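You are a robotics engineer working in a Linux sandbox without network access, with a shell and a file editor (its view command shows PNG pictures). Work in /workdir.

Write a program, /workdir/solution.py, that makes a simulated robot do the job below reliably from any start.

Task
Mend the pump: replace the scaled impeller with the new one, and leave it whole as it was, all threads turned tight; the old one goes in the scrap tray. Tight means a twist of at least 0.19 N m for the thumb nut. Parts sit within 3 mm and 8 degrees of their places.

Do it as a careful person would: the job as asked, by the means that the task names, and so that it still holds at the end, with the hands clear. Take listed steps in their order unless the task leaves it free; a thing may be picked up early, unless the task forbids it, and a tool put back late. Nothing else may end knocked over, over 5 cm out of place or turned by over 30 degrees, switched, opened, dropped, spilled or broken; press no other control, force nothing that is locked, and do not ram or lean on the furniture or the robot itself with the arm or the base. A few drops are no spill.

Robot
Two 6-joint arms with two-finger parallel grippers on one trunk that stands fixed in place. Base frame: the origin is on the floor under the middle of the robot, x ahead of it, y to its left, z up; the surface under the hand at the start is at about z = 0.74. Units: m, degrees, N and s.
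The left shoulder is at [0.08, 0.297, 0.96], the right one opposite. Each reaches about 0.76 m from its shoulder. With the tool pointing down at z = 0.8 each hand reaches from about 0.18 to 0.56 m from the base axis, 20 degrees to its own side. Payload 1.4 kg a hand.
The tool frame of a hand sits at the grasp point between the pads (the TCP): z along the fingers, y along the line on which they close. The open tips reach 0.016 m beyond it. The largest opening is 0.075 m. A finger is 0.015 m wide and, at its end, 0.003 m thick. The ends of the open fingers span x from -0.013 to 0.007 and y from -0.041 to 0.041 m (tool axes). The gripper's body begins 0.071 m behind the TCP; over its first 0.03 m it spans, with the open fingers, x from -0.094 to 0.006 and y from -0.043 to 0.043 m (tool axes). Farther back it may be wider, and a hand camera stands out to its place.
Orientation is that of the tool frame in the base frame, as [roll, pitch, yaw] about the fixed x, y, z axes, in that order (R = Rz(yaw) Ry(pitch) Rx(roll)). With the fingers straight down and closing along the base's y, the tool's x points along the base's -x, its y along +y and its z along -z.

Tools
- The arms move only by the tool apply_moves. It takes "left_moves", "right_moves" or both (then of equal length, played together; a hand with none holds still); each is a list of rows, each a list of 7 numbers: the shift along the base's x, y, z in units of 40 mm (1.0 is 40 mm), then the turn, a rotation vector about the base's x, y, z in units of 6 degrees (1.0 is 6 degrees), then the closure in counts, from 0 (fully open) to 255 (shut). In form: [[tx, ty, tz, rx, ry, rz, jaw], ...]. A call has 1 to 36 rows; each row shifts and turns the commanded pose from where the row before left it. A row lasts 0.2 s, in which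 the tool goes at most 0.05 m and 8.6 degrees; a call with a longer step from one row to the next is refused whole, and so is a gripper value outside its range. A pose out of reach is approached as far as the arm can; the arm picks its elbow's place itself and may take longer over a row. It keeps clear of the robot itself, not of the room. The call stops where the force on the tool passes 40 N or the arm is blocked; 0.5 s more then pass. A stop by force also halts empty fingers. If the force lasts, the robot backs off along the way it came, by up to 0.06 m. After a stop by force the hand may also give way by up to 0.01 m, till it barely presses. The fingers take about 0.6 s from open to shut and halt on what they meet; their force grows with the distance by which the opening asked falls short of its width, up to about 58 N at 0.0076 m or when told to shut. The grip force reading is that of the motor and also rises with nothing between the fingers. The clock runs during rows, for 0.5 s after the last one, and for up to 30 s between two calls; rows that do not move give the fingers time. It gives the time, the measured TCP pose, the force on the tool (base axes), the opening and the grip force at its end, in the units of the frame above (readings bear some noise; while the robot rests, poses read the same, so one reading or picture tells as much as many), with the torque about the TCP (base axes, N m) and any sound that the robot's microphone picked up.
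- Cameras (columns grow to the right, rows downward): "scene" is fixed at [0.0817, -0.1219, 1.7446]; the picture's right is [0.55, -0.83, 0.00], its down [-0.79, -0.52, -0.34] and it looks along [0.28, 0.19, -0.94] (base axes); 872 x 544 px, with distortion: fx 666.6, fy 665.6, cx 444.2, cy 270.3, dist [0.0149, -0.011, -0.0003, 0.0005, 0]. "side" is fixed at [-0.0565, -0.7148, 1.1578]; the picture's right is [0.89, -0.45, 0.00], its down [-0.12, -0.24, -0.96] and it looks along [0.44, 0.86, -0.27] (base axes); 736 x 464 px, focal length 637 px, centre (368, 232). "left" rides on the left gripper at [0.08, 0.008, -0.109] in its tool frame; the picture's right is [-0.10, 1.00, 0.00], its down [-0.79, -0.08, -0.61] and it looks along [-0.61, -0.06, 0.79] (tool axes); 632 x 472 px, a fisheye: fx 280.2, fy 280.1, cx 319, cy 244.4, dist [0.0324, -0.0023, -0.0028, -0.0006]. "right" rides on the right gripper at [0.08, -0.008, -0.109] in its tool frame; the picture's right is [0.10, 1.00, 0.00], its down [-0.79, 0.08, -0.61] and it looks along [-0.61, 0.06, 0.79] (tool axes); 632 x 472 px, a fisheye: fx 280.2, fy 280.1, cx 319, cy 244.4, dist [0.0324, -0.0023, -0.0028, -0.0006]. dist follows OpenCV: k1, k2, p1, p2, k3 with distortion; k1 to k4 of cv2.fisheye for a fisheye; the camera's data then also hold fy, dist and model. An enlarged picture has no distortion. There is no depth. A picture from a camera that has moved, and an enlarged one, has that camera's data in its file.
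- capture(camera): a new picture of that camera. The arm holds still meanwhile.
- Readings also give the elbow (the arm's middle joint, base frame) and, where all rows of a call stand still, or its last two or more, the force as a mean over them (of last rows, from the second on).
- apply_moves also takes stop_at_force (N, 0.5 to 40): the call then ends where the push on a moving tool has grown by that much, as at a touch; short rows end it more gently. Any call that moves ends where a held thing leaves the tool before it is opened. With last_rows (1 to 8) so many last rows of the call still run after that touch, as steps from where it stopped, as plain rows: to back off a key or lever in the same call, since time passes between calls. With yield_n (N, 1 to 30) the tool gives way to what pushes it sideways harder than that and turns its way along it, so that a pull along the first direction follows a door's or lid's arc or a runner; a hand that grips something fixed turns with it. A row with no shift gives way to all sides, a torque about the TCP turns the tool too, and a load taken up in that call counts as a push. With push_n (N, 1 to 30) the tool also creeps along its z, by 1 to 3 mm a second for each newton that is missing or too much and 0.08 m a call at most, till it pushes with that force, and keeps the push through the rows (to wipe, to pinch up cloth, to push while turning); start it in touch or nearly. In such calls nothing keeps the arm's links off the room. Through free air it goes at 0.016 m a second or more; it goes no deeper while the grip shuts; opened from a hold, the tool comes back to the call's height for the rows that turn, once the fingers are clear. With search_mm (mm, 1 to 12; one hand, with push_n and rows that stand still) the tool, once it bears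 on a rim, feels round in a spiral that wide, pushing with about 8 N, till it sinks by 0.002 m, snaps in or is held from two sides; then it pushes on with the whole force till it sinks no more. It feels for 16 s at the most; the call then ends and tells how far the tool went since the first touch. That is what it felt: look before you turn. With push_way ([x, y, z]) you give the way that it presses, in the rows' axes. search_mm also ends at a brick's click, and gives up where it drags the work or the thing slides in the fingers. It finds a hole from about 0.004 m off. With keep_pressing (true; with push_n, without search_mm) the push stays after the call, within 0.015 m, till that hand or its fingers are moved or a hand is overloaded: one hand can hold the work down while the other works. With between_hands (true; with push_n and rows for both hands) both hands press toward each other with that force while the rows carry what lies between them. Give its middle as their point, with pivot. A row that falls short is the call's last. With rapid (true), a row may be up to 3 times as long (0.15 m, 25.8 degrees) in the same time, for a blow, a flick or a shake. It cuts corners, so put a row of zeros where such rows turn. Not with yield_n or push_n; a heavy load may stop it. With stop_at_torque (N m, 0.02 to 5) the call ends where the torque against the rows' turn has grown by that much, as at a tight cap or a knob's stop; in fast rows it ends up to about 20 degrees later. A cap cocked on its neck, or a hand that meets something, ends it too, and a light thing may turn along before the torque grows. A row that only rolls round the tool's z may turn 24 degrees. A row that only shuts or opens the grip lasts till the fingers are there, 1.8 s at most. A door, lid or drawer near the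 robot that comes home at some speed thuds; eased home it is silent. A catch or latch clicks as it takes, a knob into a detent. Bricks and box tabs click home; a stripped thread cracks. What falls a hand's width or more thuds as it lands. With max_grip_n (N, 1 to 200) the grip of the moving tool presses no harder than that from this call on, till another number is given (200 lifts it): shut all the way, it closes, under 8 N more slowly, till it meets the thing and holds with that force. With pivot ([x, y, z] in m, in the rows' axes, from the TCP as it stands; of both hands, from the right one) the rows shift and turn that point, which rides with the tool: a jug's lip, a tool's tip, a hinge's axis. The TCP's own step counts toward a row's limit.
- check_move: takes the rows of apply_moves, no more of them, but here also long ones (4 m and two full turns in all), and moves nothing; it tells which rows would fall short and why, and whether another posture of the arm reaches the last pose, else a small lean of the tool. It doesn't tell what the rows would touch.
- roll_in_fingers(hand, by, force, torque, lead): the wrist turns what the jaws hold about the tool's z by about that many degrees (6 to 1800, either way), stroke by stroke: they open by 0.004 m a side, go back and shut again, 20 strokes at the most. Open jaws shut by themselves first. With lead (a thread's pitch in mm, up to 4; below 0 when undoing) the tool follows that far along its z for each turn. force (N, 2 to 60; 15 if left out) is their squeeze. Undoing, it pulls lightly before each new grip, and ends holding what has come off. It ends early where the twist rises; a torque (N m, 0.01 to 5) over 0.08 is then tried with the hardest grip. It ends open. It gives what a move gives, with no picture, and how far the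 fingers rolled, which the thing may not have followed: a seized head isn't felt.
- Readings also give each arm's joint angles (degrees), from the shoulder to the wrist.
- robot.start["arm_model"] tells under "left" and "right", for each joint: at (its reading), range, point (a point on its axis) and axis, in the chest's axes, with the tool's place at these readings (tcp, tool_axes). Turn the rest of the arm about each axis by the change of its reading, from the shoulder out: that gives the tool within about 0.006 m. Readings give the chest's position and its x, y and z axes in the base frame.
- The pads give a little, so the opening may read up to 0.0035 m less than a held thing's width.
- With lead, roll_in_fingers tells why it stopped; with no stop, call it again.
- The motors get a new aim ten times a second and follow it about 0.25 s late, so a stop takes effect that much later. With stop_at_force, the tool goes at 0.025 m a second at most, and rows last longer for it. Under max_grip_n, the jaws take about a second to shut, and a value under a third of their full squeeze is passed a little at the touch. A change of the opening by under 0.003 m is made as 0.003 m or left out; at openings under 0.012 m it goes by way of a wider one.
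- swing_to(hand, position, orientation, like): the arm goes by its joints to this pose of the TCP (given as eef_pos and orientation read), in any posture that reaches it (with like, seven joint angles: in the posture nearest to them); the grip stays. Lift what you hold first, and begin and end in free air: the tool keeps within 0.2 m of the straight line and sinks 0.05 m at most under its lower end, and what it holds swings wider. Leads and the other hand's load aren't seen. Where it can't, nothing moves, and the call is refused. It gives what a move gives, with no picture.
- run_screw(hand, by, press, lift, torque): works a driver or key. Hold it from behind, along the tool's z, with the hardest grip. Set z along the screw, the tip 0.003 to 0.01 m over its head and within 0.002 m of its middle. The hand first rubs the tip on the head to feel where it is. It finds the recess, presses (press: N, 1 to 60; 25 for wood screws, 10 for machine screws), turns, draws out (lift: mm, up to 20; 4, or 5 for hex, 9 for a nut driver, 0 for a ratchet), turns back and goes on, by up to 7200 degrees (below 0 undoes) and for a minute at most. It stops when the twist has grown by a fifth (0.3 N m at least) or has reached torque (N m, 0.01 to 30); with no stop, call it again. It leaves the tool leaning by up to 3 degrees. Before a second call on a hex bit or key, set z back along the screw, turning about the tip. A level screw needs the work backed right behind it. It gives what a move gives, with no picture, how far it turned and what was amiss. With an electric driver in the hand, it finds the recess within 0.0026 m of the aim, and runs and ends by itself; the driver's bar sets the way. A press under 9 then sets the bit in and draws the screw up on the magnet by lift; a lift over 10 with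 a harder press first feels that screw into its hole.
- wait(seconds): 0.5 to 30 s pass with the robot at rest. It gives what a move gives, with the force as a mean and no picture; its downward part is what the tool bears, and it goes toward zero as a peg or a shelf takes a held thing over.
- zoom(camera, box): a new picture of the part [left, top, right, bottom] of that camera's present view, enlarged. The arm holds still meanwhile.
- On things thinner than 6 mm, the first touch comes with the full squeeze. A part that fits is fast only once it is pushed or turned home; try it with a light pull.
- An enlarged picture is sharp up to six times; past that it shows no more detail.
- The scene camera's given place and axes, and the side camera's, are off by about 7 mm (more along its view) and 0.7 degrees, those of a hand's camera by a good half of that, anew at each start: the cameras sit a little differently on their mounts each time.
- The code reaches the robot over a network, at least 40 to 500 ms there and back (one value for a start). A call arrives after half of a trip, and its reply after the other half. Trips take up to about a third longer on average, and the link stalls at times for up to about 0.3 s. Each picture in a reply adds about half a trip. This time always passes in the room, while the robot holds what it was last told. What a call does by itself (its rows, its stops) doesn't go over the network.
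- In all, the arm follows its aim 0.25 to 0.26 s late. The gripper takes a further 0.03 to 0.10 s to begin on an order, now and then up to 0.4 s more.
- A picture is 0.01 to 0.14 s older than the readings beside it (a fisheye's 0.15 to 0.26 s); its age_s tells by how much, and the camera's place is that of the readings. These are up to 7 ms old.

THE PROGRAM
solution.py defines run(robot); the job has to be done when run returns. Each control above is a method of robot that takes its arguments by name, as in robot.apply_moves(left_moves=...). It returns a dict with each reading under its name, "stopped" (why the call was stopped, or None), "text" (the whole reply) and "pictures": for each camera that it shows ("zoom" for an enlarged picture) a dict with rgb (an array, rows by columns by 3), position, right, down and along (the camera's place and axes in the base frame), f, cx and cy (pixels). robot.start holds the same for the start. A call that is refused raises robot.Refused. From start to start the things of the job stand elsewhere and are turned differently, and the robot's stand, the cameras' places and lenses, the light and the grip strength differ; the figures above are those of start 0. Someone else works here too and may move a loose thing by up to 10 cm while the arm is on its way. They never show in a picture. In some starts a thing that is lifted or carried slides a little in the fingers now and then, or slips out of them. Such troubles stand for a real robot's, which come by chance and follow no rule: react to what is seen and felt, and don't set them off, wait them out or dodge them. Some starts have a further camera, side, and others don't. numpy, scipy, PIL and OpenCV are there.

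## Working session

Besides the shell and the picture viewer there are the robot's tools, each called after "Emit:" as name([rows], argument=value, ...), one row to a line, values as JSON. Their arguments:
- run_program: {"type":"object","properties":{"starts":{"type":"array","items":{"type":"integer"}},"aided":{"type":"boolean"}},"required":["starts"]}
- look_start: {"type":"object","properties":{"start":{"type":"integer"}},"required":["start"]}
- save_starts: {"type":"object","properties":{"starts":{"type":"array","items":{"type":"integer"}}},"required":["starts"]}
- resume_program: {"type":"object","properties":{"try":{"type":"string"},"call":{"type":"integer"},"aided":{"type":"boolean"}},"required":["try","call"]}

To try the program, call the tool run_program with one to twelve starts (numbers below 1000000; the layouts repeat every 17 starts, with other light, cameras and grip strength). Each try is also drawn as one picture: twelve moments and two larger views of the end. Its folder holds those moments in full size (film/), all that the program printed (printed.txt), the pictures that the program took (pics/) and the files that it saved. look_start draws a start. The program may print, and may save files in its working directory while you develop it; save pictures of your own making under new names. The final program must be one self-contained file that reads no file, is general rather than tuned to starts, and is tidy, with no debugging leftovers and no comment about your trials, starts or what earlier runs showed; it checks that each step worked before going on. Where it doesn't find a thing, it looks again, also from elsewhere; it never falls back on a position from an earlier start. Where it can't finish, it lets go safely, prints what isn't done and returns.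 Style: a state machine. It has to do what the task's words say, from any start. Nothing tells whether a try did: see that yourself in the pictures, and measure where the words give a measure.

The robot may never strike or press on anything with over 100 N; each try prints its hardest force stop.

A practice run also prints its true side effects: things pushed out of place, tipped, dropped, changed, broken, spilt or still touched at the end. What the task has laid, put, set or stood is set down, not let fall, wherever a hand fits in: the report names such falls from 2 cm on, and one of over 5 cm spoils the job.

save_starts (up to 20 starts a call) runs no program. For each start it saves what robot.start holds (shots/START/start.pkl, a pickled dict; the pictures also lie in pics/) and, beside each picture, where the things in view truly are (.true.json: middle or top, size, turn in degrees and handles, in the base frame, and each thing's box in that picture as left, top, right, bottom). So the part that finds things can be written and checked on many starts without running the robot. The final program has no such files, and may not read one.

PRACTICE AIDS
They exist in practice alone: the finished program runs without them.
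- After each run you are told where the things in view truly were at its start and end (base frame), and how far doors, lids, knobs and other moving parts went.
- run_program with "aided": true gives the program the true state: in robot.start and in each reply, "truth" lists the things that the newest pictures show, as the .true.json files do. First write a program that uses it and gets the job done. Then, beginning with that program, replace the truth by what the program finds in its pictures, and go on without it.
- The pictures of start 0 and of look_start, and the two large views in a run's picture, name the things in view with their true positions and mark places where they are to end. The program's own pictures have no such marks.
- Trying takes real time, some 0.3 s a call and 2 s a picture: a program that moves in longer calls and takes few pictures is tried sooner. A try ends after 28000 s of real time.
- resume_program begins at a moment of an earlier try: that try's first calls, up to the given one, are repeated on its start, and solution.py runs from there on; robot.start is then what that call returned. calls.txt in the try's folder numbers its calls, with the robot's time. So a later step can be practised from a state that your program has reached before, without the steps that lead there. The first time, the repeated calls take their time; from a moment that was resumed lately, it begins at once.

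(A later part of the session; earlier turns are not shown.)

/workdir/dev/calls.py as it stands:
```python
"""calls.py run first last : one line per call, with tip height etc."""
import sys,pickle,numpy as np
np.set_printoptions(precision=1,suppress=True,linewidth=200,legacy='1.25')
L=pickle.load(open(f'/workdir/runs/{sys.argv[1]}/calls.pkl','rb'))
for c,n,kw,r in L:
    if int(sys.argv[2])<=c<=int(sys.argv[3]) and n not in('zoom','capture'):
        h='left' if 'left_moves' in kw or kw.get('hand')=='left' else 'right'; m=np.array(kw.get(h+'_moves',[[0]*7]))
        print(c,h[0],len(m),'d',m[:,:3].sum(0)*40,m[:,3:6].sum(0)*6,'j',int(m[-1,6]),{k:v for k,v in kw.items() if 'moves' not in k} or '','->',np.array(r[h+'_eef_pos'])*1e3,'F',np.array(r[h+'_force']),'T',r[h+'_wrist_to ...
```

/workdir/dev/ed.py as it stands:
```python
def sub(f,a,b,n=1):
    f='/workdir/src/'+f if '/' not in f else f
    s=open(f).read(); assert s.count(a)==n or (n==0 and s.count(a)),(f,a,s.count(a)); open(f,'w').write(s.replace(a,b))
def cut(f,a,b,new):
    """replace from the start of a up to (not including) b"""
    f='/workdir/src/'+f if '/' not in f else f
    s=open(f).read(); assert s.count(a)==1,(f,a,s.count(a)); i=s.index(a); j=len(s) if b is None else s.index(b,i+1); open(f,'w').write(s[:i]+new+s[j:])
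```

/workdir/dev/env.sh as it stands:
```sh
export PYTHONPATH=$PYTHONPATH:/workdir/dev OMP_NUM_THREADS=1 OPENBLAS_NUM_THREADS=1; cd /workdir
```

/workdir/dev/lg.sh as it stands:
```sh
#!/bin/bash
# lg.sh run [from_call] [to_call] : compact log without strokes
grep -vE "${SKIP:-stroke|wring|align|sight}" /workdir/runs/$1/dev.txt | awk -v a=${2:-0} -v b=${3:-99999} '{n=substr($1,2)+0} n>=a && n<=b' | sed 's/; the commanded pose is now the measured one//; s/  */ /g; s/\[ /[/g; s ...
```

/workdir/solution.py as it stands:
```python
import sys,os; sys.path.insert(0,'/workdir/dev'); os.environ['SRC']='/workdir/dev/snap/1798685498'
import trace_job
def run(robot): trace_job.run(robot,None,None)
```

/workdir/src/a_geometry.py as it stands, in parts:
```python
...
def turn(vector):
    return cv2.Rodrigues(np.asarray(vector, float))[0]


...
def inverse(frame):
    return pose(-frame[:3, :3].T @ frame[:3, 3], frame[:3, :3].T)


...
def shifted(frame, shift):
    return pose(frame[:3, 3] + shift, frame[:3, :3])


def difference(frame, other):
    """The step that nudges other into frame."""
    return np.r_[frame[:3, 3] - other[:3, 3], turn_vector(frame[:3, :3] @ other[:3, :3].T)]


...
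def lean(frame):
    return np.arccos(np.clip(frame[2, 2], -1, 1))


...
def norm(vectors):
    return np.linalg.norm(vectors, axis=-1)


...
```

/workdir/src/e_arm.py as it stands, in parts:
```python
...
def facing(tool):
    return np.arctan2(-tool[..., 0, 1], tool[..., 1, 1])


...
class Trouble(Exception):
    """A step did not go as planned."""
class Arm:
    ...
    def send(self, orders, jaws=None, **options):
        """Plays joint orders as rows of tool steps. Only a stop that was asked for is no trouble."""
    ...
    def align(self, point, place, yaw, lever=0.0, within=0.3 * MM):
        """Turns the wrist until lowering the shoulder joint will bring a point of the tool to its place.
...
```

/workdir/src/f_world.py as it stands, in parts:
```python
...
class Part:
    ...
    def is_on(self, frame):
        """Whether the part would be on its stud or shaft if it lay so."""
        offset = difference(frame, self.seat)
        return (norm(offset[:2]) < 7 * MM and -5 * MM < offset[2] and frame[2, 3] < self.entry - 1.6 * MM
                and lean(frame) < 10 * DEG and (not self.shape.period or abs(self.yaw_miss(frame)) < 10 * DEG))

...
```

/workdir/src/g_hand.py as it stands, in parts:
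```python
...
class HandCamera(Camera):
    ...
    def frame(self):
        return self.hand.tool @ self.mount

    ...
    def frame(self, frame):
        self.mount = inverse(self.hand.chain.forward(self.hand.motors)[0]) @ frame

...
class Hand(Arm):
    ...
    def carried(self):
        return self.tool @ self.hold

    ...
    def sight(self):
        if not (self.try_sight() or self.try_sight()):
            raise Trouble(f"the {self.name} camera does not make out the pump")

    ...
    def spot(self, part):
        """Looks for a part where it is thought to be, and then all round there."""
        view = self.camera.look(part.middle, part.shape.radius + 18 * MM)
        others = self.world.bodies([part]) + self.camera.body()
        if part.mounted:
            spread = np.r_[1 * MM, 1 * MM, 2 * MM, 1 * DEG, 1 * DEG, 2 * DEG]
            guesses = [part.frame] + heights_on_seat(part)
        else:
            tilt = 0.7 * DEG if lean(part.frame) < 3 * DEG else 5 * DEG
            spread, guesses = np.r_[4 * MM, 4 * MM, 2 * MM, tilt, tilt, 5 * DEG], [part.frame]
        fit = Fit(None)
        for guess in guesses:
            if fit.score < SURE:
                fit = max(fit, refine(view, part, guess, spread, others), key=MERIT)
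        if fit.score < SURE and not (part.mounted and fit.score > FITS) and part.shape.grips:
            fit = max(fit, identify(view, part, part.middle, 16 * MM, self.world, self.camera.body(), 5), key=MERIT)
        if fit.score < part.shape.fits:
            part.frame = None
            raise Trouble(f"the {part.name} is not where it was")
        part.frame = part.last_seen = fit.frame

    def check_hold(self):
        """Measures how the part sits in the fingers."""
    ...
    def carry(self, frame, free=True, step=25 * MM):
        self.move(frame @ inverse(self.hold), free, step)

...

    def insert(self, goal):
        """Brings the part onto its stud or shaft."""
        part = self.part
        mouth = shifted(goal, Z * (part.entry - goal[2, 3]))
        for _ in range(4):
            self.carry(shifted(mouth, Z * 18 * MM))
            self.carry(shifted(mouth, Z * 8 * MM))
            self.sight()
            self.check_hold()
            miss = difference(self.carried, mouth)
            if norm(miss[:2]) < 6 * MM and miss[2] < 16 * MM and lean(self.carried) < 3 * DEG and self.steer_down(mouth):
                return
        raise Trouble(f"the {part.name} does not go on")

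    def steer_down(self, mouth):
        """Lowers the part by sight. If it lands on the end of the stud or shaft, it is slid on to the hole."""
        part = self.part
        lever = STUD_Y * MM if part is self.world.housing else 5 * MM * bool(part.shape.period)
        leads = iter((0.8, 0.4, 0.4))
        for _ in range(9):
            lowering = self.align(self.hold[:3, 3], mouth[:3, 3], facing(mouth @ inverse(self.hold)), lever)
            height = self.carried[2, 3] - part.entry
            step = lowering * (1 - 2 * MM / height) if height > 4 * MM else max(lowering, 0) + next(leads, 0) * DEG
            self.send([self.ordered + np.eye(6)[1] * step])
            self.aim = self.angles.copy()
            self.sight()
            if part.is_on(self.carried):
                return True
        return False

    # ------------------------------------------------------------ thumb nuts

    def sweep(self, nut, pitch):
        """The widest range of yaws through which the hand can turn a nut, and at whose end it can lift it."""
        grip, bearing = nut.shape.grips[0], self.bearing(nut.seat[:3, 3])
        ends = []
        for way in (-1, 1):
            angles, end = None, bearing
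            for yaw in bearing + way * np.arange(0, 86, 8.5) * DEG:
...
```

```bash
cd /workdir; . dev/env.sh; cat > /tmp/e.py <<'E'
from ed import *
cut('src/g_hand.py','    def insert(self, goal):','    # ------------------------------------------------------------ thumb nuts','''    def insert(self, goal):
        """Brings the part onto its stud or shaft. Each try aims a little elsewhere, since depth is hard to judge."""
        part, axes = self.part, turn(Z * facing(self.tool))
        for ahead, aside in ((-0.5, 0), (-1.4, 0), (0.5, 0), (-0.8, 0.8), (-0.8, -0.8)):
            mouth = shifted(goal, Z * (part.entry - goal[2, 3]) + axes @ (ahead, aside, 0) * MM)
            self.carry(shifted(mouth, Z * 18 * MM))
            self.carry(shifted(mouth, Z * 8 * MM))
            self.sight()
            self.check_hold()
            miss = difference(self.carried, mouth)
            in_line = norm(miss[:2]) < 6 * MM and miss[2] < 16 * MM and lean(self.carried) < 3 * DEG
            if in_line and self.steer_down(mouth):
                return
        raise Trouble(f"the {part.name} does not go on")

    def steer_down(self, mouth):
        """Lowers the part by sight. If it lands on the end of the stud or shaft, it is slid on to the hole."""
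        part = self.part
        lever = STUD_Y * MM if part is self.world.housing else 5 * MM * bool(part.shape.period)
        leads = [0.8 * DEG] + [0.4 * DEG] * 4
        for _ in range(10):
            lowering = self.align(self.hold[:3, 3], mouth[:3, 3], facing(mouth @ inverse(self.hold)), lever)
            height = self.carried[2, 3] - part.entry
            step = lowering * (1 - 2 * MM / height) if height > 4 * MM else max(lowering, 0) + leads.pop(0)
            self.send([self.ordered + np.eye(6)[1] * step])
            self.aim = self.angles.copy()
            self.sight()
            if part.is_on(self.carried) or not leads:
                break
        return part.is_on(self.carried)

''')
sub('src/g_hand.py','''        part.frame = part.last_seen = fit.frame

    def check_hold''','''        if part.mounted and part.shape is NUT and norm((fit.frame - part.seat)[:2, 3]) < 1.5 * MM:
            fit.frame[2, 3] = min(fit.frame[2, 3], NUT_ON_THREAD)
        part.frame = part.last_seen = fit.frame

    def check_hold''')
E
python /tmp/e.py; cat dev/build.py; cat dev/st.sh
```

```text
"""build.py final -> solution.py from src;  build.py dev [checkpoint] [until] -> traced stub"""
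import sys,glob
if sys.argv[1]=='final':
    open('/workdir/solution.py','w').write('\n'.join(open(f).read() for f in sorted(glob.glob('/workdir/src/[a-z]_*.py'))))
else:
    import time,os,shutil
    snap=f'/workdir/dev/snap/{int(time.time())}'; os.makedirs(snap)
    for f in glob.glob('/workdir/src/[a-z]_*.py'): shutil.copy(f,snap)
    ck=repr(sys.argv[2]) if len(sys.argv)>2 and sys.argv[2]!='-' else None; until=sys.argv[3] if len(sys.argv)>3 else 'None'
    open('/workdir/solution.py','w').write(f"import sys,os; sys.path.insert(0,'/workdir/dev'); os.environ['SRC']='{snap}'\nimport trace_job\ndef run(robot): trace_job.run(robot,{ck},{until})\n")
#!/bin/bash
# st.sh run... : troubles on one line
for r in "$@"; do echo -n "$r: "; grep -E "PRINT|!!|Error|END|insert TROUBLE" /workdir/runs/$r/dev.txt | grep -v "PRINT.*stopped in\|torque against\|torque grew" | sed 's/; the commanded pose is now the measured one//; s/ t[0-9]* */ /; s/PRINT //; s/stopped in row [0-9]* //; s/ None//; s/the //g; s/ hand)//; s/(readings.*//' | cut -c1-70 | awk '{printf "%s | ", $0} END {print ""}' | cut -c1-${W:-900}; done
```

```bash
cd /workdir; . dev/env.sh; SKIP='stroke |wring|sight|align' dev/lg.sh 029_start11 95 135 | cut -c1-170; for s in 15 16 17 18 25; do echo $s; tail -1 runs/029_start$s/dev.txt; done; dev/st.sh 029_start*  2>/dev/null | cut -c1-300 | head -30
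```

```text
c100 spot nut 1.00 n 75 [0.3 -54.3 120.] lean 0.1 yaw -0.0 TRUE [0. -54. 121.] tilt 0 yaw 263.0
c105 along False 1.7
c109 !! stopped in row 3 (right hand): the held thing left the tool None
c109 STEP 5 RECOVER cpu 30
c110 STEP 6 FIND_PARTS cpu 30
c113 find nut scene 0.87 n 105 [174.1 -12.1 15.7] lean 179.4 yaw 1.2 TRUE [174. -12. 0.] tilt 180 yaw -39.0 cpu 4.0
c113 STEP 7 LIFT_HOUSING cpu 34
c113 plan r grip 0 yaw 30.0 p 15.0 cpu 0.9
c116 spot housing 0.96 n 359 [-0.1 0.1 80.] lean 0.1 yaw -0.2 TRUE [-14. 0. 80.] tilt 0 yaw 0.0
c119 pick r housing True tip [1.7 1.4 122.1] yaw 29.5 p 15.1 w 29.0 F [1. -0. 2.] plan [2. 1.2 121.3]
c121 along True 17.7
c123 hold 0.97 n 369 [-181.9 -89.9 45.] lean 0.2 yaw -0.2 rel [0.9 -0. 7.6] TRUE [-196. -90. 44.] tilt 0 yaw 0.0
c123 goal [-180. -90. 0.] lean 0.0 yaw 0.4 yaw 29.6 p 14.8
c124 bare True [-180. -90.]
c127 let_go [-181.6 -90.6 -0.3] lean 0.2 yaw 0.6 tip [-178.5 -89. 38.8] yaw 30.5 p 14.7 w 43.9 F [-1. 0. 2.]
c129 spot housing 0.96 n 404 [-181.8 -88.9 0.5] lean 0.1 yaw 1.0 TRUE [-195. -89. 0.] tilt 0 yaw 1.0
c129 STEP 8 SCRAP_OLD cpu 37
c129 plan l grip 0 yaw -45.0 p 25.0 cpu 0.3
c133 spot scaled impeller 0.90 n 198 [0.1 0. 87.2] lean 0.0 yaw -0.1 TRUE [0. 0. 87.] tilt 0 yaw 0.0
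15
c401 t740 END DONE cpu 85
16
c425 t846 END DONE cpu 88
17
c385 t697 END DONE cpu 87
18
c386 t721 END DONE cpu 83
25
c392 t723 END DONE cpu 76
029_start*: /workdir/runs/029_start10/dev.txt:c158 !! (left: force on tool passed  | /workdir/runs/029_start10/dev.txt:c440 TIGHTEN_NUT: thumb nut is not o | /workdir/runs/029_start10/dev.txt:c607 END DONE cpu 103 | /workdir/runs/029_start11/dev.txt:c109 !! (right: held thing left tool | /workdir/ru
```

```bash
cd /workdir; . dev/env.sh; SKIP='zzz' dev/lg.sh 029_start11 95 111 | cut -c1-170; python dev/calls.py 029_start11 104 110 | cut -c1-330; grep -h "left the tool" runs/02[5-9]_*/dev.txt | cut -c1-100 | grep '!!'; grep -l "left the tool" runs/02[5-9]_*/dev.txt
```

```text
c95 stroke r z 118.5 tz -0.12 net -0.19 drift [-1.4 -1.6 1.6] tip [-1.7 -52.4 123.9] yaw 108.8 p 15.5 w 24.7 F [-1. 2. -0.]
c97 stroke r z 118.9 tz -0.12 net -0.19 drift [-1.8 -1. 1.9] tip [-2.6 -50.9 123.8] yaw 109.1 p 15.8 w 24.1 F [-8. -2. -0.]
c99 stroke r z 119.4 tz -0.14 net -0.21 drift [-2. -1.8 1.8] tip [-1.5 -53.1 125.4] yaw 109.1 p 15.3 w 24.7 F [1. 2. 0.]
c100 spot nut 1.00 n 75 [0.3 -54.3 120.] lean 0.1 yaw -0.0 TRUE [0. -54. 121.] tilt 0 yaw 263.0
c102 stroke r z 120.5 tz -0.13 net -0.20 drift [-2.1 -1.5 1.9] tip [-1.9 -51.9 126.] yaw 109.0 p 15.6 w 24.7 F [-1. 0. -1.]
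c104 stroke r z 120.9 tz -0.12 net -0.19 drift [-2.5 -1.7 2.2] tip [-1.6 -52.7 126.] yaw 108.8 p 15.3 w 24.1 F [-8. -2. -0.]
c105 along False 1.7
c107 stroke r z 121.4 tz -0.11 net -0.18 drift [-2.6 -1.2 3.] tip [-2.4 -51.6 126.1] yaw 109.1 p 15.6 w 24.7 F [-12. -3. -3.]
c109 !! stopped in row 3 (right hand): the held thing left the tool None
c109 STEP 5 RECOVER cpu 30
c110 STEP 6 FIND_PARTS cpu 30
104 r 11 d [-0.4 -9.6  0.5] [ -6.3   1.  170. ] j 255 {'rapid': True, 'max_grip_n': 200} -> [ 458.9 -108.5  883.2] F [-7.6 -1.6 -0.1] T -0.12 w 0.0241  
105 r 3 d [ 2.8  2.5 19.5] [ 0.9 -1.   0.1] j 255  -> [ 458.4 -108.8  884.8] F [-8.2 -1.8 -8.9] T -0.04 w 0.0241  
106 r 10 d [ -2.7   6.9 -19.2] [   6.7   -1.6 -170.1] j 125 {'rapid': True} -> [ 461.9 -103.5  882.8] F [-10.   -6.   -2.2] T 0.04 w 0.0382  
107 r 11 d [-0.2 -8.8  1. ] [ -6.3   1.  170. ] j 255 {'rapid': True, 'max_grip_n': 200} -> [ 458.4 -107.8  883.3] F [-11.6  -3.4  -2.7] T -0.11 w 0.0247  
108 r 3 d [ 2.2  3.1 18.3] [ 1.  -0.6  0.4] j 255  -> [ 460.4 -107.4  893. ] F [-3.2 -1.1 -1.8] T -0.04 w 0.0247  
109 r 3 d [-2.2  2.5 10. ] [-0.9 -0.2 -0.2] j 255  -> [ 461.9 -107.2  901.5] F [ 0.2 -0.3 -0.4] T 0.02 w 0.0 stopped in row 3 (right hand): the held thing left the tool; 
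110 r 1 d [ 0. -0. -0.] [0. 0. 0.] j 135 {'max_grip_n': 200} -> [ 462.1 -107.6  901.5] F [-1.4 -0.3 -0.7] T -0.01 w 0.0349  
c336 t638    !! stopped in row 4 (right hand): the held thing left the tool; the commanded pose is n
c109 t276    !! stopped in row 3 (right hand): the held thing left the tool; the commanded pose is n
c241 t484    !! stopped in row 7 (left hand): the held thing left the tool; the commanded pose is no
runs/026_start8/dev.txt
runs/029_start11/dev.txt
runs/029_start14/dev.txt
```

```bash
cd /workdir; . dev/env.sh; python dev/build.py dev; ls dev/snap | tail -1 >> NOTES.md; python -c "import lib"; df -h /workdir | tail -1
```

```text
/dev/vda        252G  8.8G   73G  11% /
```

Emit:
run_program(starts=[12,24,26,27,28,29,30,31,32,33,34,35], aided=true)

```text
start 12: the program ran to its end; ended at 829 s after 461 calls; force stops 1, the hardest at 40 N; side effects: none; picture: runs/030_start12/film.png
truly, at the start (base frame, m): new impeller middle [0.316, -0.183, 0.752], turned -125.0 degrees; pump housing middle [0.446, -0.055, 0.851], turned -90.0 degrees; thumb nut middle [0.46, -0.001, 0.864], turned -90.0 degrees; thumb nut middle [0.46, -0.109, 0.864], turned -90.0 degrees; scaled impeller middle [0.46, -0.055, 0.839], turned -90.0 degrees; pump scrap top [0.484, 0.091, 0.744], turned 101.0 degrees; red plug middle [0.239, -0.374, 0.748], turned 0.0 degrees; blue plug middle [0.327, -0.384, 0.748], turned 0.0 degrees; scrap tray middle [0.484, 0.091, 0.752], turned 101.0 degrees; yellow plug middle [0.195, -0.404, 0.748], turned 0.0 degrees; white plug middle [0.283, -0.419, 0.748], turned 0.0 degrees; green plug middle [0.371, -0.399, 0.748], turned 0.0 degrees; bearing ring middle [0.495, 0.25, 0.746], turned 90.0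 degrees; strainer basket middle [0.575, 0.242, 0.767], turned -65.0 degrees
truly, at the end (base frame, m): new impeller middle [0.46, -0.055, 0.839], turned -90.0 degrees; pump housing middle [0.446, -0.054, 0.851], turned -90.0 degrees; thumb nut middle [0.46, -0.001, 0.864], turned -96.0 degrees; thumb nut middle [0.46, -0.109, 0.864], turned -133.0 degrees; scaled impeller middle [0.493, 0.092, 0.756], turned -35.0 degrees; pump scrap top [0.484, 0.091, 0.744], turned 101.0 degrees; white plug middle [0.283, -0.419, 0.748], turned 0.0 degrees; yellow plug middle [0.195, -0.404, 0.748], turned 0.0 degrees; red plug middle [0.239, -0.374, 0.748], turned 0.0 degrees; blue plug middle [0.327, -0.384, 0.748], turned 0.0 degrees; green plug middle [0.371, -0.399, 0.748], turned 0.0 degrees; bearing ring middle [0.495, 0.25, 0.746], turned 90.0 degrees; short spray arm middle [0.56, 0.327, 0.753], turned -1.0 degrees

start 24: the program ran to its end; ended at 797 s after 428 calls; force stops 0; side effects: none; picture: runs/030_start24/film.png
truly, at the start (base frame, m): new impeller middle [0.396, -0.261, 0.752], turned -33.0 degrees; pump housing middle [0.446, -0.055, 0.851], turned -90.0 degrees; thumb nut middle [0.46, -0.001, 0.864], turned -90.0 degrees; thumb nut middle [0.46, -0.109, 0.864], turned -90.0 degrees; scaled impeller middle [0.46, -0.055, 0.839], turned -90.0 degrees; pump scrap top [0.491, 0.087, 0.744], turned 98.0 degrees; red plug middle [0.239, -0.374, 0.748], turned 0.0 degrees; blue plug middle [0.327, -0.384, 0.748], turned 0.0 degrees; scrap tray middle [0.491, 0.087, 0.752], turned 98.0 degrees; green plug middle [0.371, -0.399, 0.748], turned 0.0 degrees; white plug middle [0.283, -0.419, 0.748], turned 0.0 degrees; yellow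 plug middle [0.195, -0.404, 0.748], turned 0.0 degrees; bearing ring middle [0.495, 0.25, 0.746], turned 90.0 degrees; strainer basket middle [0.575, 0.242, 0.767], turned -65.0 degrees
truly, at the end (base frame, m): new impeller middle [0.46, -0.055, 0.839], turned 0.0 degrees; pump housing middle [0.447, -0.055, 0.851], turned -90.0 degrees; thumb nut middle [0.46, -0.001, 0.864], turned -85.0 degrees; thumb nut middle [0.46, -0.109, 0.864], turned -126.0 degrees; scaled impeller middle [0.492, 0.088, 0.756], turned -67.0 degrees; pump scrap top [0.491, 0.087, 0.744], turned 98.0 degrees; white plug middle [0.283, -0.419, 0.748], turned 0.0 degrees; yellow plug middle [0.195, -0.404, 0.748], turned 0.0 degrees; red plug middle [0.239, -0.374, 0.748], turned 0.0 degrees; blue plug middle [0.327, -0.384, 0.748], turned 0.0 degrees; green plug middle [0.371, -0.399, 0.748], turned 0.0 degrees; bearing ring middle [0.495, 0.25, 0.746], turned 90.0 degrees; short spray arm middle [0.56, 0.327, 0.753], turned -1.0 degrees

start 26: the program ran to its end; ended at 826 s after 439 calls; force stops 1, the hardest at 40 N; side effects: none; picture: runs/030_start26/film.png
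truly, at the start (base frame, m): new impeller middle [0.356, -0.19, 0.752], turned 68.0 degrees; pump housing middle [0.446, -0.005, 0.851], turned -90.0 degrees; thumb nut middle [0.46, 0.049, 0.864], turned -90.0 degrees; thumb nut middle [0.46, -0.059, 0.864], turned -90.0 degrees; scaled impeller middle [0.46, -0.005, 0.839], turned -90.0 degrees; pump scrap top [0.46, 0.163, 0.744], turned -92.0 degrees; scrap tray middle [0.46, 0.163, 0.752], turned -92.0 degrees; red plug middle [0.239, -0.324, 0.748], turned 0.0 degrees; blue plug middle [0.327, -0.334, 0.748], turned 0.0 degrees; green plug middle [0.371, -0.349, 0.748], turned 0.0 degrees; white plug middle [0.283, -0.369, 0.748], turned 0.0 degrees; yellow plug middle [0.195, -0.354, 0.748], turned 0.0 degrees; bearing ring middle [0.495, 0.3, 0.746], turned 90.0 degrees; strainer basket middle [0.575, 0.292, 0.767], turned -65.0 degrees; short spray arm middle [0.56, 0.377, 0.753], turned -1.0 degrees
truly, at the end (base frame, m): new impeller middle [0.46, -0.005, 0.839], turned 90.0 degrees; pump housing middle [0.447, -0.005, 0.851], turned -90.0 degrees; thumb nut middle [0.46, 0.049, 0.864], turned -118.0 degrees; thumb nut middle [0.46, -0.059, 0.864], turned -110.0 degrees; scaled impeller middle [0.464, 0.165, 0.756], turned -61.0 degrees; pump scrap top [0.46, 0.163, 0.744], turned -92.0 degrees; white plug middle [0.283, -0.369, 0.748], turned 0.0 degrees; yellow plug middle [0.195, -0.354, 0.748], turned 0.0 degrees; red plug middle [0.239, -0.324, 0.748], turned 0.0 degrees; blue plug middle [0.327, -0.334, 0.748], turned 0.0 degrees; green plug middle [0.371, -0.349, 0.748], turned 0.0 degrees; bearing ring middle [0.495, 0.3, 0.746], turned 90.0 degrees; short spray arm middle [0.56, 0.377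, 0.753], turned -1.0 degrees; strainer basket middle [0.575, 0.292, 0.767], turned -65.0 degrees

start 27: the program ran to its end; ended at 831 s after 401 calls; force stops 0; side effects: none; picture: runs/030_start27/film.png
truly, at the start (base frame, m): new impeller middle [0.429, -0.224, 0.752], turned 31.0 degrees; pump housing middle [0.446, -0.055, 0.851], turned -90.0 degrees; thumb nut middle [0.46, -0.001, 0.864], turned -90.0 degrees; thumb nut middle [0.46, -0.109, 0.864], turned -90.0 degrees; scaled impeller middle [0.46, -0.055, 0.839], turned -90.0 degrees; pump scrap top [0.46, 0.113, 0.744], turned -92.0 degrees; bearing ring middle [0.495, 0.25, 0.746], turned 90.0 degrees; red plug middle [0.239, -0.374, 0.748], turned 0.0 degrees; blue plug middle [0.327, -0.384, 0.748], turned 0.0 degrees; green plug middle [0.371, -0.399, 0.748], turned 0.0 degrees; scrap tray middle [0.46, 0.113, 0.752], turned -92.0 degrees; short spray arm middle [0.56, 0.327, 0.753], turned -1.0 degrees; white plug middle [0.283, -0.419, 0.748], turned 0.0 degrees; strainer basket middle [0.575, 0.242, 0.767], turned -65.0 degrees; yellow plug middle [0.195, -0.404, 0.748], turned 0.0 degrees; filter cylinder middle [0.665, 0.245, 0.774], turned -90.0 degrees
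truly, at the end (base frame, m): new impeller middle [0.46, -0.055, 0.839], turned 90.0 degrees; pump housing middle [0.447, -0.055, 0.851], turned -90.0 degrees; thumb nut middle [0.46, -0.001, 0.864], turned -158.0 degrees; thumb nut middle [0.46, -0.109, 0.864], turned -129.0 degrees; scaled impeller middle [0.466, 0.111, 0.756], turned -62.0 degrees; pump scrap top [0.46, 0.113, 0.744], turned -92.0 degrees; white plug middle [0.283, -0.419, 0.748], turned 0.0 degrees; yellow plug middle [0.195, -0.404, 0.748], turned 0.0 degrees; red plug middle [0.239, -0.374, 0.748], turned 0.0 degrees; blue plug middle [0.327, -0.384, 0.748], turned 0.0 degrees; green plug middle [0.371, -0.399, 0.748], turned 0.0 degrees; bearing ring middle [0.495, 0.25, 0.746], turned 90.0 degrees; short spray arm middle [0.56, 0.327, 0.753], turned -1.0 degrees

start 28: the program ran to its end; ended at 759 s after 405 calls; force stops 0; side effects: none; picture: runs/030_start28/film.png
truly, at the start (base frame, m): new impeller middle [0.345, -0.017, 0.752], turned 42.0 degrees; pump housing middle [0.446, -0.055, 0.851], turned -90.0 degrees; thumb nut middle [0.46, -0.001, 0.864], turned -90.0 degrees; thumb nut middle [0.46, -0.109, 0.864], turned -90.0 degrees; scaled impeller middle [0.46, -0.055, 0.839], turned -90.0 degrees; pump scrap top [0.46, 0.113, 0.744], turned -92.0 degrees; white plug middle [0.283, -0.419, 0.748], turned 0.0 degrees; yellow plug middle [0.195, -0.404, 0.748], turned 0.0 degrees; red plug middle [0.239, -0.374, 0.748], turned 0.0 degrees; blue plug middle [0.327, -0.384, 0.748], turned 0.0 degrees; green plug middle [0.371, -0.399, 0.748], turned 0.0 degrees; scrap tray middle [0.46, 0.113, 0.752], turned -92.0 degrees; bearing ring middle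 [0.495, 0.25, 0.746], turned 90.0 degrees; strainer basket middle [0.575, 0.242, 0.767], turned -65.0 degrees
truly, at the end (base frame, m): new impeller middle [0.46, -0.055, 0.839], turned 0.0 degrees; pump housing middle [0.447, -0.055, 0.851], turned -90.0 degrees; thumb nut middle [0.46, -0.001, 0.864], turned -71.0 degrees; thumb nut middle [0.46, -0.109, 0.864], turned -120.0 degrees; scaled impeller middle [0.466, 0.112, 0.756], turned -63.0 degrees; pump scrap top [0.46, 0.113, 0.744], turned -92.0 degrees; white plug middle [0.283, -0.419, 0.748], turned 0.0 degrees; yellow plug middle [0.195, -0.404, 0.748], turned 0.0 degrees; red plug middle [0.239, -0.374, 0.748], turned 0.0 degrees; blue plug middle [0.327, -0.384, 0.748], turned 0.0 degrees; green plug middle [0.371, -0.399, 0.748], turned 0.0 degrees; bearing ring middle [0.495, 0.25, 0.746], turned 90.0 degrees; short spray arm middle [0.56, 0.327, 0.753], turned -1.0 degrees

start 29: the program ran to its end; ended at 782 s after 438 calls; force stops 0; side effects: none; picture: runs/030_start29/film.png
truly, at the start (base frame, m): new impeller middle [0.316, -0.184, 0.752], turned -125.0 degrees; pump housing middle [0.446, -0.055, 0.851], turned -90.0 degrees; thumb nut middle [0.46, -0.001, 0.864], turned -90.0 degrees; thumb nut middle [0.46, -0.109, 0.864], turned -90.0 degrees; scaled impeller middle [0.46, -0.055, 0.839], turned -90.0 degrees; pump scrap top [0.484, 0.091, 0.744], turned 101.0 degrees; scrap tray middle [0.484, 0.091, 0.752], turned 101.0 degrees; red plug middle [0.239, -0.374, 0.748], turned 0.0 degrees; blue plug middle [0.327, -0.384, 0.748], turned 0.0 degrees; green plug middle [0.371, -0.399, 0.748], turned 0.0 degrees; white plug middle [0.283, -0.419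, 0.748], turned 0.0 degrees; yellow plug middle [0.195, -0.404, 0.748], turned 0.0 degrees; bearing ring middle [0.495, 0.25, 0.746], turned 90.0 degrees; strainer basket middle [0.575, 0.242, 0.767], turned -65.0 degrees
truly, at the end (base frame, m): new impeller middle [0.46, -0.055, 0.839], turned 180.0 degrees; pump housing middle [0.446, -0.054, 0.851], turned -90.0 degrees; thumb nut middle [0.46, -0.001, 0.864], turned -77.0 degrees; thumb nut middle [0.46, -0.109, 0.864], turned -127.0 degrees; scaled impeller middle [0.485, 0.091, 0.756], turned -62.0 degrees; pump scrap top [0.484, 0.091, 0.744], turned 101.0 degrees; white plug middle [0.283, -0.419, 0.748], turned 0.0 degrees; yellow plug middle [0.195, -0.404, 0.748], turned 0.0 degrees; red plug middle [0.239, -0.374, 0.748], turned 0.0 degrees; blue plug middle [0.327, -0.384, 0.748], turned 0.0 degrees; green plug middle [0.371, -0.399, 0.748], turned 0.0 degrees; bearing ring middle [0.495, 0.25, 0.746], turned 90.0 degrees; short spray arm middle [0.56, 0.327, 0.753], turned -1.0 degrees

start 30: the program ran to its end; ended at 825 s after 405 calls; force stops 0; side effects: none; picture: runs/030_start30/film.png
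truly, at the start (base frame, m): new impeller middle [0.324, -0.266, 0.752], turned 24.0 degrees; pump housing middle [0.446, -0.055, 0.851], turned -90.0 degrees; thumb nut middle [0.46, -0.001, 0.864], turned -90.0 degrees; thumb nut middle [0.46, -0.109, 0.864], turned -90.0 degrees; scaled impeller middle [0.46, -0.055, 0.839], turned -90.0 degrees; pump scrap top [0.46, 0.113, 0.744], turned -92.0 degrees; red plug middle [0.239, -0.374, 0.748], turned 0.0 degrees; bearing ring middle [0.495, 0.25, 0.746], turned 90.0 degrees; blue plug middle [0.327, -0.384, 0.748], turned 0.0 degrees; yellow plug middle [0.195, -0.404, 0.748], turned 0.0 degrees; white plug middle [0.283, -0.419, 0.748], turned 0.0 degrees; green plug middle [0.371, -0.399, 0.748], turned 0.0 degrees; scrap tray middle [0.46, 0.113, 0.752], turned -92.0 degrees; short spray arm middle [0.56, 0.327, 0.753], turned -1.0 degrees; strainer basket middle [0.575, 0.242, 0.767], turned -65.0 degrees; filter cylinder middle [0.665, 0.245, 0.774], turned -90.0 degrees
truly, at the end (base frame, m): new impeller middle [0.46, -0.055, 0.839], turned 90.0 degrees; pump housing middle [0.447, -0.055, 0.851], turned -90.0 degrees; thumb nut middle [0.46, -0.001, 0.864], turned -61.0 degrees; thumb nut middle [0.46, -0.109, 0.864], turned -118.0 degrees; scaled impeller middle [0.464, 0.113, 0.756], turned -61.0 degrees; pump scrap top [0.46, 0.113, 0.744], turned -92.0 degrees; white plug middle [0.283, -0.419, 0.748], turned 0.0 degrees; yellow plug middle [0.195, -0.404, 0.748], turned 0.0 degrees; red plug middle [0.239, -0.374, 0.748], turned 0.0 degrees; blue plug middle [0.327, -0.384, 0.748], turned 0.0 degrees; green plug middle [0.371, -0.399, 0.748], turned 0.0 degrees; bearing ring middle [0.495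, 0.25, 0.746], turned 90.0 degrees; short spray arm middle [0.56, 0.327, 0.753], turned -1.0 degrees

start 31: the program ran to its end; ended at 880 s after 394 calls; force stops 0; side effects: none; picture: runs/030_start31/film.png
truly, at the start (base frame, m): new impeller middle [0.557, -0.056, 0.752], turned -64.0 degrees; pump housing middle [0.446, 0.095, 0.851], turned -90.0 degrees; thumb nut middle [0.46, 0.149, 0.864], turned -90.0 degrees; thumb nut middle [0.46, 0.041, 0.864], turned -90.0 degrees; scaled impeller middle [0.46, 0.095, 0.839], turned -90.0 degrees; pump scrap top [0.46, 0.263, 0.744], turned -92.0 degrees; green plug middle [0.371, -0.249, 0.748], turned 0.0 degrees; blue plug middle [0.327, -0.234, 0.748], turned 0.0 degrees; white plug middle [0.283, -0.269, 0.748], turned 0.0 degrees; red plug middle [0.239, -0.224, 0.748], turned 0.0 degrees; yellow plug middle [0.195, -0.254, 0.748], turned 0.0 degrees; scrap tray middle [0.46, 0.263, 0.752], turned -92.0 degrees; wiring chart middle [0.744, -0.45, 0.873], turned -90.0 degrees; bearing ring middle [0.495, 0.4, 0.746], turned 90.0 degrees; strainer basket middle [0.575, 0.392, 0.767], turned -65.0 degrees
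truly, at the end (base frame, m): new impeller middle [0.46, 0.095, 0.839], turned -91.0 degrees; pump housing middle [0.446, 0.095, 0.851], turned -90.0 degrees; thumb nut middle [0.46, 0.149, 0.864], turned -140.0 degrees; thumb nut middle [0.46, 0.041, 0.864], turned -138.0 degrees; scaled impeller middle [0.461, 0.262, 0.756], turned -47.0 degrees; pump scrap top [0.46, 0.263, 0.744], turned -92.0 degrees; white plug middle [0.283, -0.269, 0.748], turned 0.0 degrees; yellow plug middle [0.195, -0.254, 0.748], turned 0.0 degrees; bearing ring middle [0.495, 0.4, 0.746], turned 90.0 degrees; blue plug middle [0.327, -0.234, 0.748], turned 0.0 degrees; green plug middle [0.371, -0.249, 0.748], turned 0.0 degrees; red plug middle [0.239, -0.224, 0.748], turned 0.0 degrees; short spray arm middle [0.56, 0.477, 0.753], turned -1.0 degrees; scrap tray middle [0.46, 0.263, 0.752], turned -92.0 degrees; strainer basket middle [0.575, 0.392, 0.767], turned -65.0 degrees

start 32: the program ran to its end; ended at 740 s after 389 calls; force stops 0; side effects: none; picture: runs/030_start32/film.png
truly, at the start (base frame, m): new impeller middle [0.381, -0.122, 0.752], turned -13.0 degrees; pump housing middle [0.446, -0.005, 0.851], turned -90.0 degrees; thumb nut middle [0.46, 0.049, 0.864], turned -90.0 degrees; thumb nut middle [0.46, -0.059, 0.864], turned -90.0 degrees; scaled impeller middle [0.46, -0.005, 0.839], turned -90.0 degrees; pump scrap top [0.46, 0.163, 0.744], turned -92.0 degrees; scrap tray middle [0.46, 0.163, 0.752], turned -92.0 degrees; red plug middle [0.239, -0.324, 0.748], turned 0.0 degrees; bearing ring middle [0.495, 0.3, 0.746], turned 90.0 degrees; blue plug middle [0.327, -0.334, 0.748], turned 0.0 degrees; yellow plug middle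 [0.195, -0.354, 0.748], turned 0.0 degrees; white plug middle [0.283, -0.369, 0.748], turned 0.0 degrees; green plug middle [0.371, -0.349, 0.748], turned 0.0 degrees; strainer basket middle [0.575, 0.292, 0.767], turned -65.0 degrees; short spray arm middle [0.56, 0.377, 0.753], turned -1.0 degrees; leaflet middle [0.663, -0.006, 0.873], turned -101.0 degrees
truly, at the end (base frame, m): new impeller middle [0.46, -0.005, 0.839], turned -1.0 degrees; pump housing middle [0.446, -0.005, 0.851], turned -90.0 degrees; thumb nut middle [0.46, 0.049, 0.864], turned -127.0 degrees; thumb nut middle [0.46, -0.059, 0.864], turned -140.0 degrees; scaled impeller middle [0.461, 0.164, 0.756], turned -62.0 degrees; pump scrap top [0.46, 0.163, 0.744], turned -92.0 degrees; white plug middle [0.283, -0.369, 0.748], turned 0.0 degrees; yellow plug middle [0.195, -0.354, 0.748], turned 0.0 degrees; red plug middle [0.239, -0.324, 0.748], turned 0.0 degrees; blue plug middle [0.327, -0.334, 0.748], turned 0.0 degrees; green plug middle [0.371, -0.349, 0.748], turned 0.0 degrees; bearing ring middle [0.495, 0.3, 0.746], turned 90.0 degrees; short spray arm middle [0.56, 0.377, 0.753], turned -1.0 degrees

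start 33: the program ran to its end; ended at 803 s after 397 calls; force stops 0; side effects: none; picture: runs/030_start33/film.png
truly, at the start (base frame, m): new impeller middle [0.381, -0.156, 0.752], turned -139.0 degrees; pump housing middle [0.446, -0.005, 0.851], turned -90.0 degrees; thumb nut middle [0.46, 0.049, 0.864], turned -90.0 degrees; thumb nut middle [0.46, -0.059, 0.864], turned -90.0 degrees; scaled impeller middle [0.46, -0.005, 0.839], turned -90.0 degrees; pump scrap top [0.46, 0.163, 0.744], turned -92.0 degrees; red plug middle [0.239, -0.324, 0.748], turned 0.0 degrees; blue plug middle [0.327, -0.334, 0.748], turned 0.0 degrees; scrap tray middle [0.46, 0.163, 0.752], turned -92.0 degrees; green plug middle [0.371, -0.349, 0.748], turned 0.0 degrees; white plug middle [0.283, -0.369, 0.748], turned 0.0 degrees; yellow plug middle [0.195, -0.354, 0.748], turned 0.0 degrees; bearing ring middle [0.495, 0.3, 0.746], turned 90.0 degrees; strainer basket middle [0.575, 0.292, 0.767], turned -65.0 degrees
truly, at the end (base frame, m): new impeller middle [0.46, -0.005, 0.839], turned -91.0 degrees; pump housing middle [0.446, -0.005, 0.851], turned -90.0 degrees; thumb nut middle [0.46, 0.049, 0.864], turned 48.0 degrees; thumb nut middle [0.46, -0.059, 0.864], turned -124.0 degrees; scaled impeller middle [0.459, 0.164, 0.756], turned -61.0 degrees; pump scrap top [0.46, 0.163, 0.744], turned -92.0 degrees; white plug middle [0.283, -0.369, 0.748], turned 0.0 degrees; yellow plug middle [0.195, -0.354, 0.748], turned 0.0 degrees; red plug middle [0.239, -0.324, 0.748], turned 0.0 degrees; blue plug middle [0.327, -0.334, 0.748], turned 0.0 degrees; green plug middle [0.371, -0.349, 0.748], turned 0.0 degrees; bearing ring middle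 [0.495, 0.3, 0.746], turned 90.0 degrees; short spray arm middle [0.56, 0.377, 0.753], turned -1.0 degrees; strainer basket middle [0.575, 0.292, 0.767], turned -65.0 degrees

start 34: the program ran to its end; ended at 702 s after 387 calls; force stops 0; side effects: none; picture: runs/030_start34/film.png
truly, at the start (base frame, m): new impeller middle [0.281, -0.008, 0.752], turned 148.0 degrees; pump housing middle [0.446, 0.095, 0.851], turned -90.0 degrees; thumb nut middle [0.46, 0.149, 0.864], turned -90.0 degrees; thumb nut middle [0.46, 0.041, 0.864], turned -90.0 degrees; scaled impeller middle [0.46, 0.095, 0.839], turned -90.0 degrees; pump scrap top [0.46, 0.263, 0.744], turned -92.0 degrees; green plug middle [0.371, -0.249, 0.748], turned 0.0 degrees; blue plug middle [0.327, -0.234, 0.748], turned 0.0 degrees; white plug middle [0.283, -0.269, 0.748], turned 0.0 degrees; red plug middle [0.239, -0.224, 0.748], turned 0.0 degrees; yellow plug middle [0.195, -0.254, 0.748], turned 0.0 degrees; scrap tray middle [0.46, 0.263, 0.752], turned -92.0 degrees; bearing ring middle [0.495, 0.4, 0.746], turned 90.0 degrees; wiring chart middle [0.744, -0.45, 0.873], turned -90.0 degrees; strainer basket middle [0.575, 0.392, 0.767], turned -65.0 degrees; leaflet middle [0.672, 0.006, 0.873], turned -92.0 degrees
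truly, at the end (base frame, m): new impeller middle [0.46, 0.095, 0.839], turned -179.0 degrees; pump housing middle [0.446, 0.095, 0.851], turned -90.0 degrees; thumb nut middle [0.46, 0.149, 0.864], turned -136.0 degrees; thumb nut middle [0.46, 0.041, 0.864], turned -137.0 degrees; scaled impeller middle [0.455, 0.263, 0.756], turned -48.0 degrees; pump scrap top [0.46, 0.263, 0.744], turned -92.0 degrees; white plug middle [0.283, -0.269, 0.748], turned 0.0 degrees; yellow plug middle [0.195, -0.254, 0.748], turned 0.0 degrees; red plug middle [0.239, -0.224, 0.748], turned 0.0 degrees; blue plug middle [0.327, -0.234, 0.748], turned 0.0 degrees; green plug middle [0.371, -0.249, 0.748], turned 0.0 degrees; bearing ring middle [0.495, 0.4, 0.746], turned 90.0 degrees; short spray arm middle [0.56, 0.477, 0.753], turned -1.0 degrees; scrap tray middle [0.46, 0.263, 0.752], turned -92.0 degrees; strainer basket middle [0.575, 0.392, 0.767], turned -65.0 degrees

start 35: the program ran to its end; ended at 860 s after 444 calls; force stops 0; side effects: none; picture: runs/030_start35/film.png
truly, at the start (base frame, m): new impeller middle [0.522, -0.301, 0.752], turned -95.0 degrees; pump housing middle [0.446, -0.105, 0.851], turned -90.0 degrees; thumb nut middle [0.46, -0.051, 0.864], turned -90.0 degrees; thumb nut middle [0.46, -0.159, 0.864], turned -90.0 degrees; scaled impeller middle [0.46, -0.105, 0.839], turned -90.0 degrees; pump scrap top [0.491, 0.042, 0.744], turned -110.0 degrees; bearing ring middle [0.495, 0.2, 0.746], turned 90.0 degrees; red plug middle [0.239, -0.424, 0.748], turned 0.0 degrees; blue plug middle [0.327, -0.434, 0.748], turned 0.0 degrees; short spray arm middle [0.56, 0.277, 0.753], turned -1.0 degrees; yellow plug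 middle [0.195, -0.454, 0.748], turned 0.0 degrees; strainer basket middle [0.575, 0.192, 0.767], turned -65.0 degrees; green plug middle [0.371, -0.449, 0.748], turned 0.0 degrees; white plug middle [0.283, -0.469, 0.748], turned 0.0 degrees; scrap tray middle [0.491, 0.042, 0.752], turned -110.0 degrees; filter cylinder middle [0.665, 0.195, 0.774], turned -90.0 degrees
truly, at the end (base frame, m): new impeller middle [0.46, -0.105, 0.839], turned -90.0 degrees; pump housing middle [0.446, -0.104, 0.851], turned -90.0 degrees; thumb nut middle [0.46, -0.051, 0.864], turned -145.0 degrees; thumb nut middle [0.46, -0.159, 0.864], turned -136.0 degrees; scaled impeller middle [0.494, 0.045, 0.756], turned -110.0 degrees; pump scrap top [0.491, 0.042, 0.744], turned -110.0 degrees; white plug middle [0.283, -0.469, 0.748], turned 0.0 degrees; red plug middle [0.239, -0.424, 0.748], turned 0.0 degrees; yellow plug middle [0.195, -0.454, 0.748], turned 0.0 degrees; blue plug middle [0.327, -0.434, 0.748], turned 0.0 degrees; green plug middle [0.371, -0.449, 0.748], turned 0.0 degrees; flat filter screen middle [0.585, 0.66, 0.751], turned -78.0 degrees
```

```bash
cd /workdir; for s in 12 24 26 27 28 29 30 31 32 33 34 35; do dev/st.sh 030_start$s; done | cut -c1-420
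```

```text
030_start12: c160 !! (left: force on tool passed its limit at 40 N  | c180 !! (left: arm was blocked | c202 SCRAP_OLD: impeller does not come off its shaft | c461 END DONE cpu 134 | 
030_start24: c428 END DONE cpu 91 | 
030_start26: c164 !! (left: force on tool passed its limit at 40 N  | c218 !! (right: arm was blocked | c347 START_NUT: fingers did not close on thumb nut | c439 END DONE cpu 102 | 
030_start27: c401 END DONE cpu 90 | 
030_start28: c198 FIT_HOUSING: housing is not where it was | c405 END DONE cpu 117 | 
030_start29: c175 FIT_NEW: fingers did not close on new impeller | c438 END DONE cpu 104 | 
030_start30: c405 END DONE cpu 91 | 
030_start31: c184 !! (right: arm was blocked | c394 END DONE cpu 87 | 
030_start32: c389 END DONE cpu 87 | 
030_start33: c397 END DONE cpu 86 | 
030_start34: c387 END DONE cpu 84 | 
030_start35: c230 !! (right: held thing left tool | c444 END DONE cpu 195 | 
```

```bash
cd /workdir; for s in 33 27 28; do echo == $s; grep -E "STEP|wring|strokes" runs/030_start$s/dev.txt | awk '/TIGHTEN/{p=1} p' | cut -c1-120 | sed 's/drift.*tip/tip/' | head -60; done | cut -c1-100
```

```text
== 33
c262 t481 STEP 10 TIGHTEN_NUT cpu 56
c262 t481   strokes left [  15.  -118.9   51.1] cpu 0.5
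c297 t598   wring l z 116.1 tz 0.37 net 0.27 tip [  1.8  53.9 126.4] yaw -16.6 p 15.7 w 24.1 F [ 
c298 t599   wring l z 116.1 tz 0.43 net 0.33 tip [  1.5  53.4 126.3] yaw -21.0 p 15.7 w 24.1 F [ 
c303 t602 STEP 11 START_NUT cpu 59
c334 t641 STEP 12 TIGHTEN_NUT cpu 63
c334 t641   strokes right [ 15.  -54.7 115.3] cpu 0.6
c370 t763   wring r z 116.4 tz 0.2 net 0.11 tip [  0.3 -52.3 120.7] yaw 47.6 p 15.1 w 24.4 F [1. 
c371 t764   wring r z 116.4 tz 0.35 net 0.26 tip [  0.5 -52.4 120.6] yaw 43.2 p 15.0 w 24.4 F [2.
c372 t766   wring r z 116.3 tz 0.44 net 0.35 tip [  0.8 -52.7 120.8] yaw 38.7 p 15.0 w 24.4 F [ 5
c376 t768 STEP 13 TIGHTEN_NUT cpu 67
c376 t768   strokes left [  15.  -118.9   51.1] cpu 0.6
c386 t788   wring l z 119.1 tz 0.24 net 0.14 tip [  1.8  53.2 124.4] yaw -17.8 p 14.4 w 24.4 F [ 
c387 t789   wring l z 119.1 tz 0.37 net 0.27 tip [  1.9  53.2 124.9] yaw -22.3 p 14.5 w 24.4 F [ 
c388 t790   wring l z 119.1 tz 0.44 net 0.34 tip [  1.8  52.9 125. ] yaw -26.7 p 14.4 w 24.4 F [-
c393 t794 STEP 14 INSPECT cpu 69
c393 t794 STEP 15 FIND_PARTS cpu 69
== 27
c270 t502 STEP 10 TIGHTEN_NUT cpu 58
c270 t502   strokes right [ 15.  -48.1 121.9] cpu 0.7
c306 t628   wring r z 116.1 tz 0.23 net 0.15 tip [  1.1  55.1 121.8] yaw 53.9 p 15.2 w 24.3 F [ 8
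c307 t629   wring r z 116.1 tz 0.34 net 0.26 tip [  1.2  54.8 121.6] yaw 49.7 p 15.1 w 24.3 F [ 3
c308 t630   wring r z 116.1 tz 0.44 net 0.36 tip [  1.4  54.2 121.4] yaw 44.9 p 15.0 w 24.3 F [4.
c312 t633 STEP 11 START_NUT cpu 62
c343 t674 STEP 12 TIGHTEN_NUT cpu 68
c343 t674   strokes right [ 15.  -59.1 110.9] cpu 0.4
c378 t799   wring r z 116.1 tz 0.26 net 0.17 tip [ -0.1 -54.2 121.3] yaw 42.4 p 15.0 w 24.3 F [ 6
c379 t800   wring r z 116.1 tz 0.34 net 0.25 tip [ -0.5 -53.5 121.4] yaw 38.3 p 15.0 w 24.3 F [4.
c380 t802   wring r z 116.1 tz 0.46 net 0.37 tip [ -0.5 -53.9 121.6] yaw 33.7 p 15.0 w 24.3 F [ 5
c385 t805 STEP 13 TIGHTEN_NUT cpu 71
c385 t805   strokes right [ 20.  -48.1 121.9] cpu 0.6
c391 t816   wring r z 116.1 tz 0.31 net 0.22 tip [ -1.3  57.5 122.2] yaw 53.6 p 19.9 w 24.8 F [7.
c392 t817   wring r z 116.1 tz 0.43 net 0.34 tip [ -0.5  56.3 122.2] yaw 49.3 p 19.7 w 24.8 F [6.
c397 t821 STEP 14 INSPECT cpu 74
c397 t821 STEP 15 FIND_PARTS cpu 74
== 28
c277 t473 STEP 13 TIGHTEN_NUT cpu 84
c277 t473   strokes left [  20.  -120.9   40.6] cpu 0.6
c315 t584   wring l z 116.1 tz 0.32 net 0.25 tip [  5.2  53.2 119.7] yaw -23.1 p 20.3 w 24.6 F [ 
c316 t585   wring l z 116.1 tz 0.48 net 0.41 tip [  5.2  53.2 119.6] yaw -27.1 p 20.2 w 24.6 F [ 
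c321 t588 STEP 14 START_NUT cpu 88
c348 t618 STEP 15 TIGHTEN_NUT cpu 93
c348 t618   strokes right [ 15.  -59.8 110.2] cpu 0.4
c383 t731   wring r z 116.5 tz 0.44 net 0.35 tip [  1.5 -52.4 121.1] yaw 43.5 p 14.5 w 24.1 F [ 4
c388 t734 STEP 16 TIGHTEN_NUT cpu 97
c388 t734   strokes left [  20.  -120.9   40.6] cpu 0.6
c396 t748   wring l z 116.6 tz 0.32 net 0.25 tip [  2.4  54.4 121.9] yaw -23.1 p 19.6 w 24.4 F [ 
c397 t749   wring l z 116.6 tz 0.48 net 0.41 tip [  1.9  54.1 121.6] yaw -27.8 p 19.4 w 24.4 F [ 
c401 t751 STEP 17 INSPECT cpu 100
c401 t751 STEP 18 FIND_PARTS cpu 100
```

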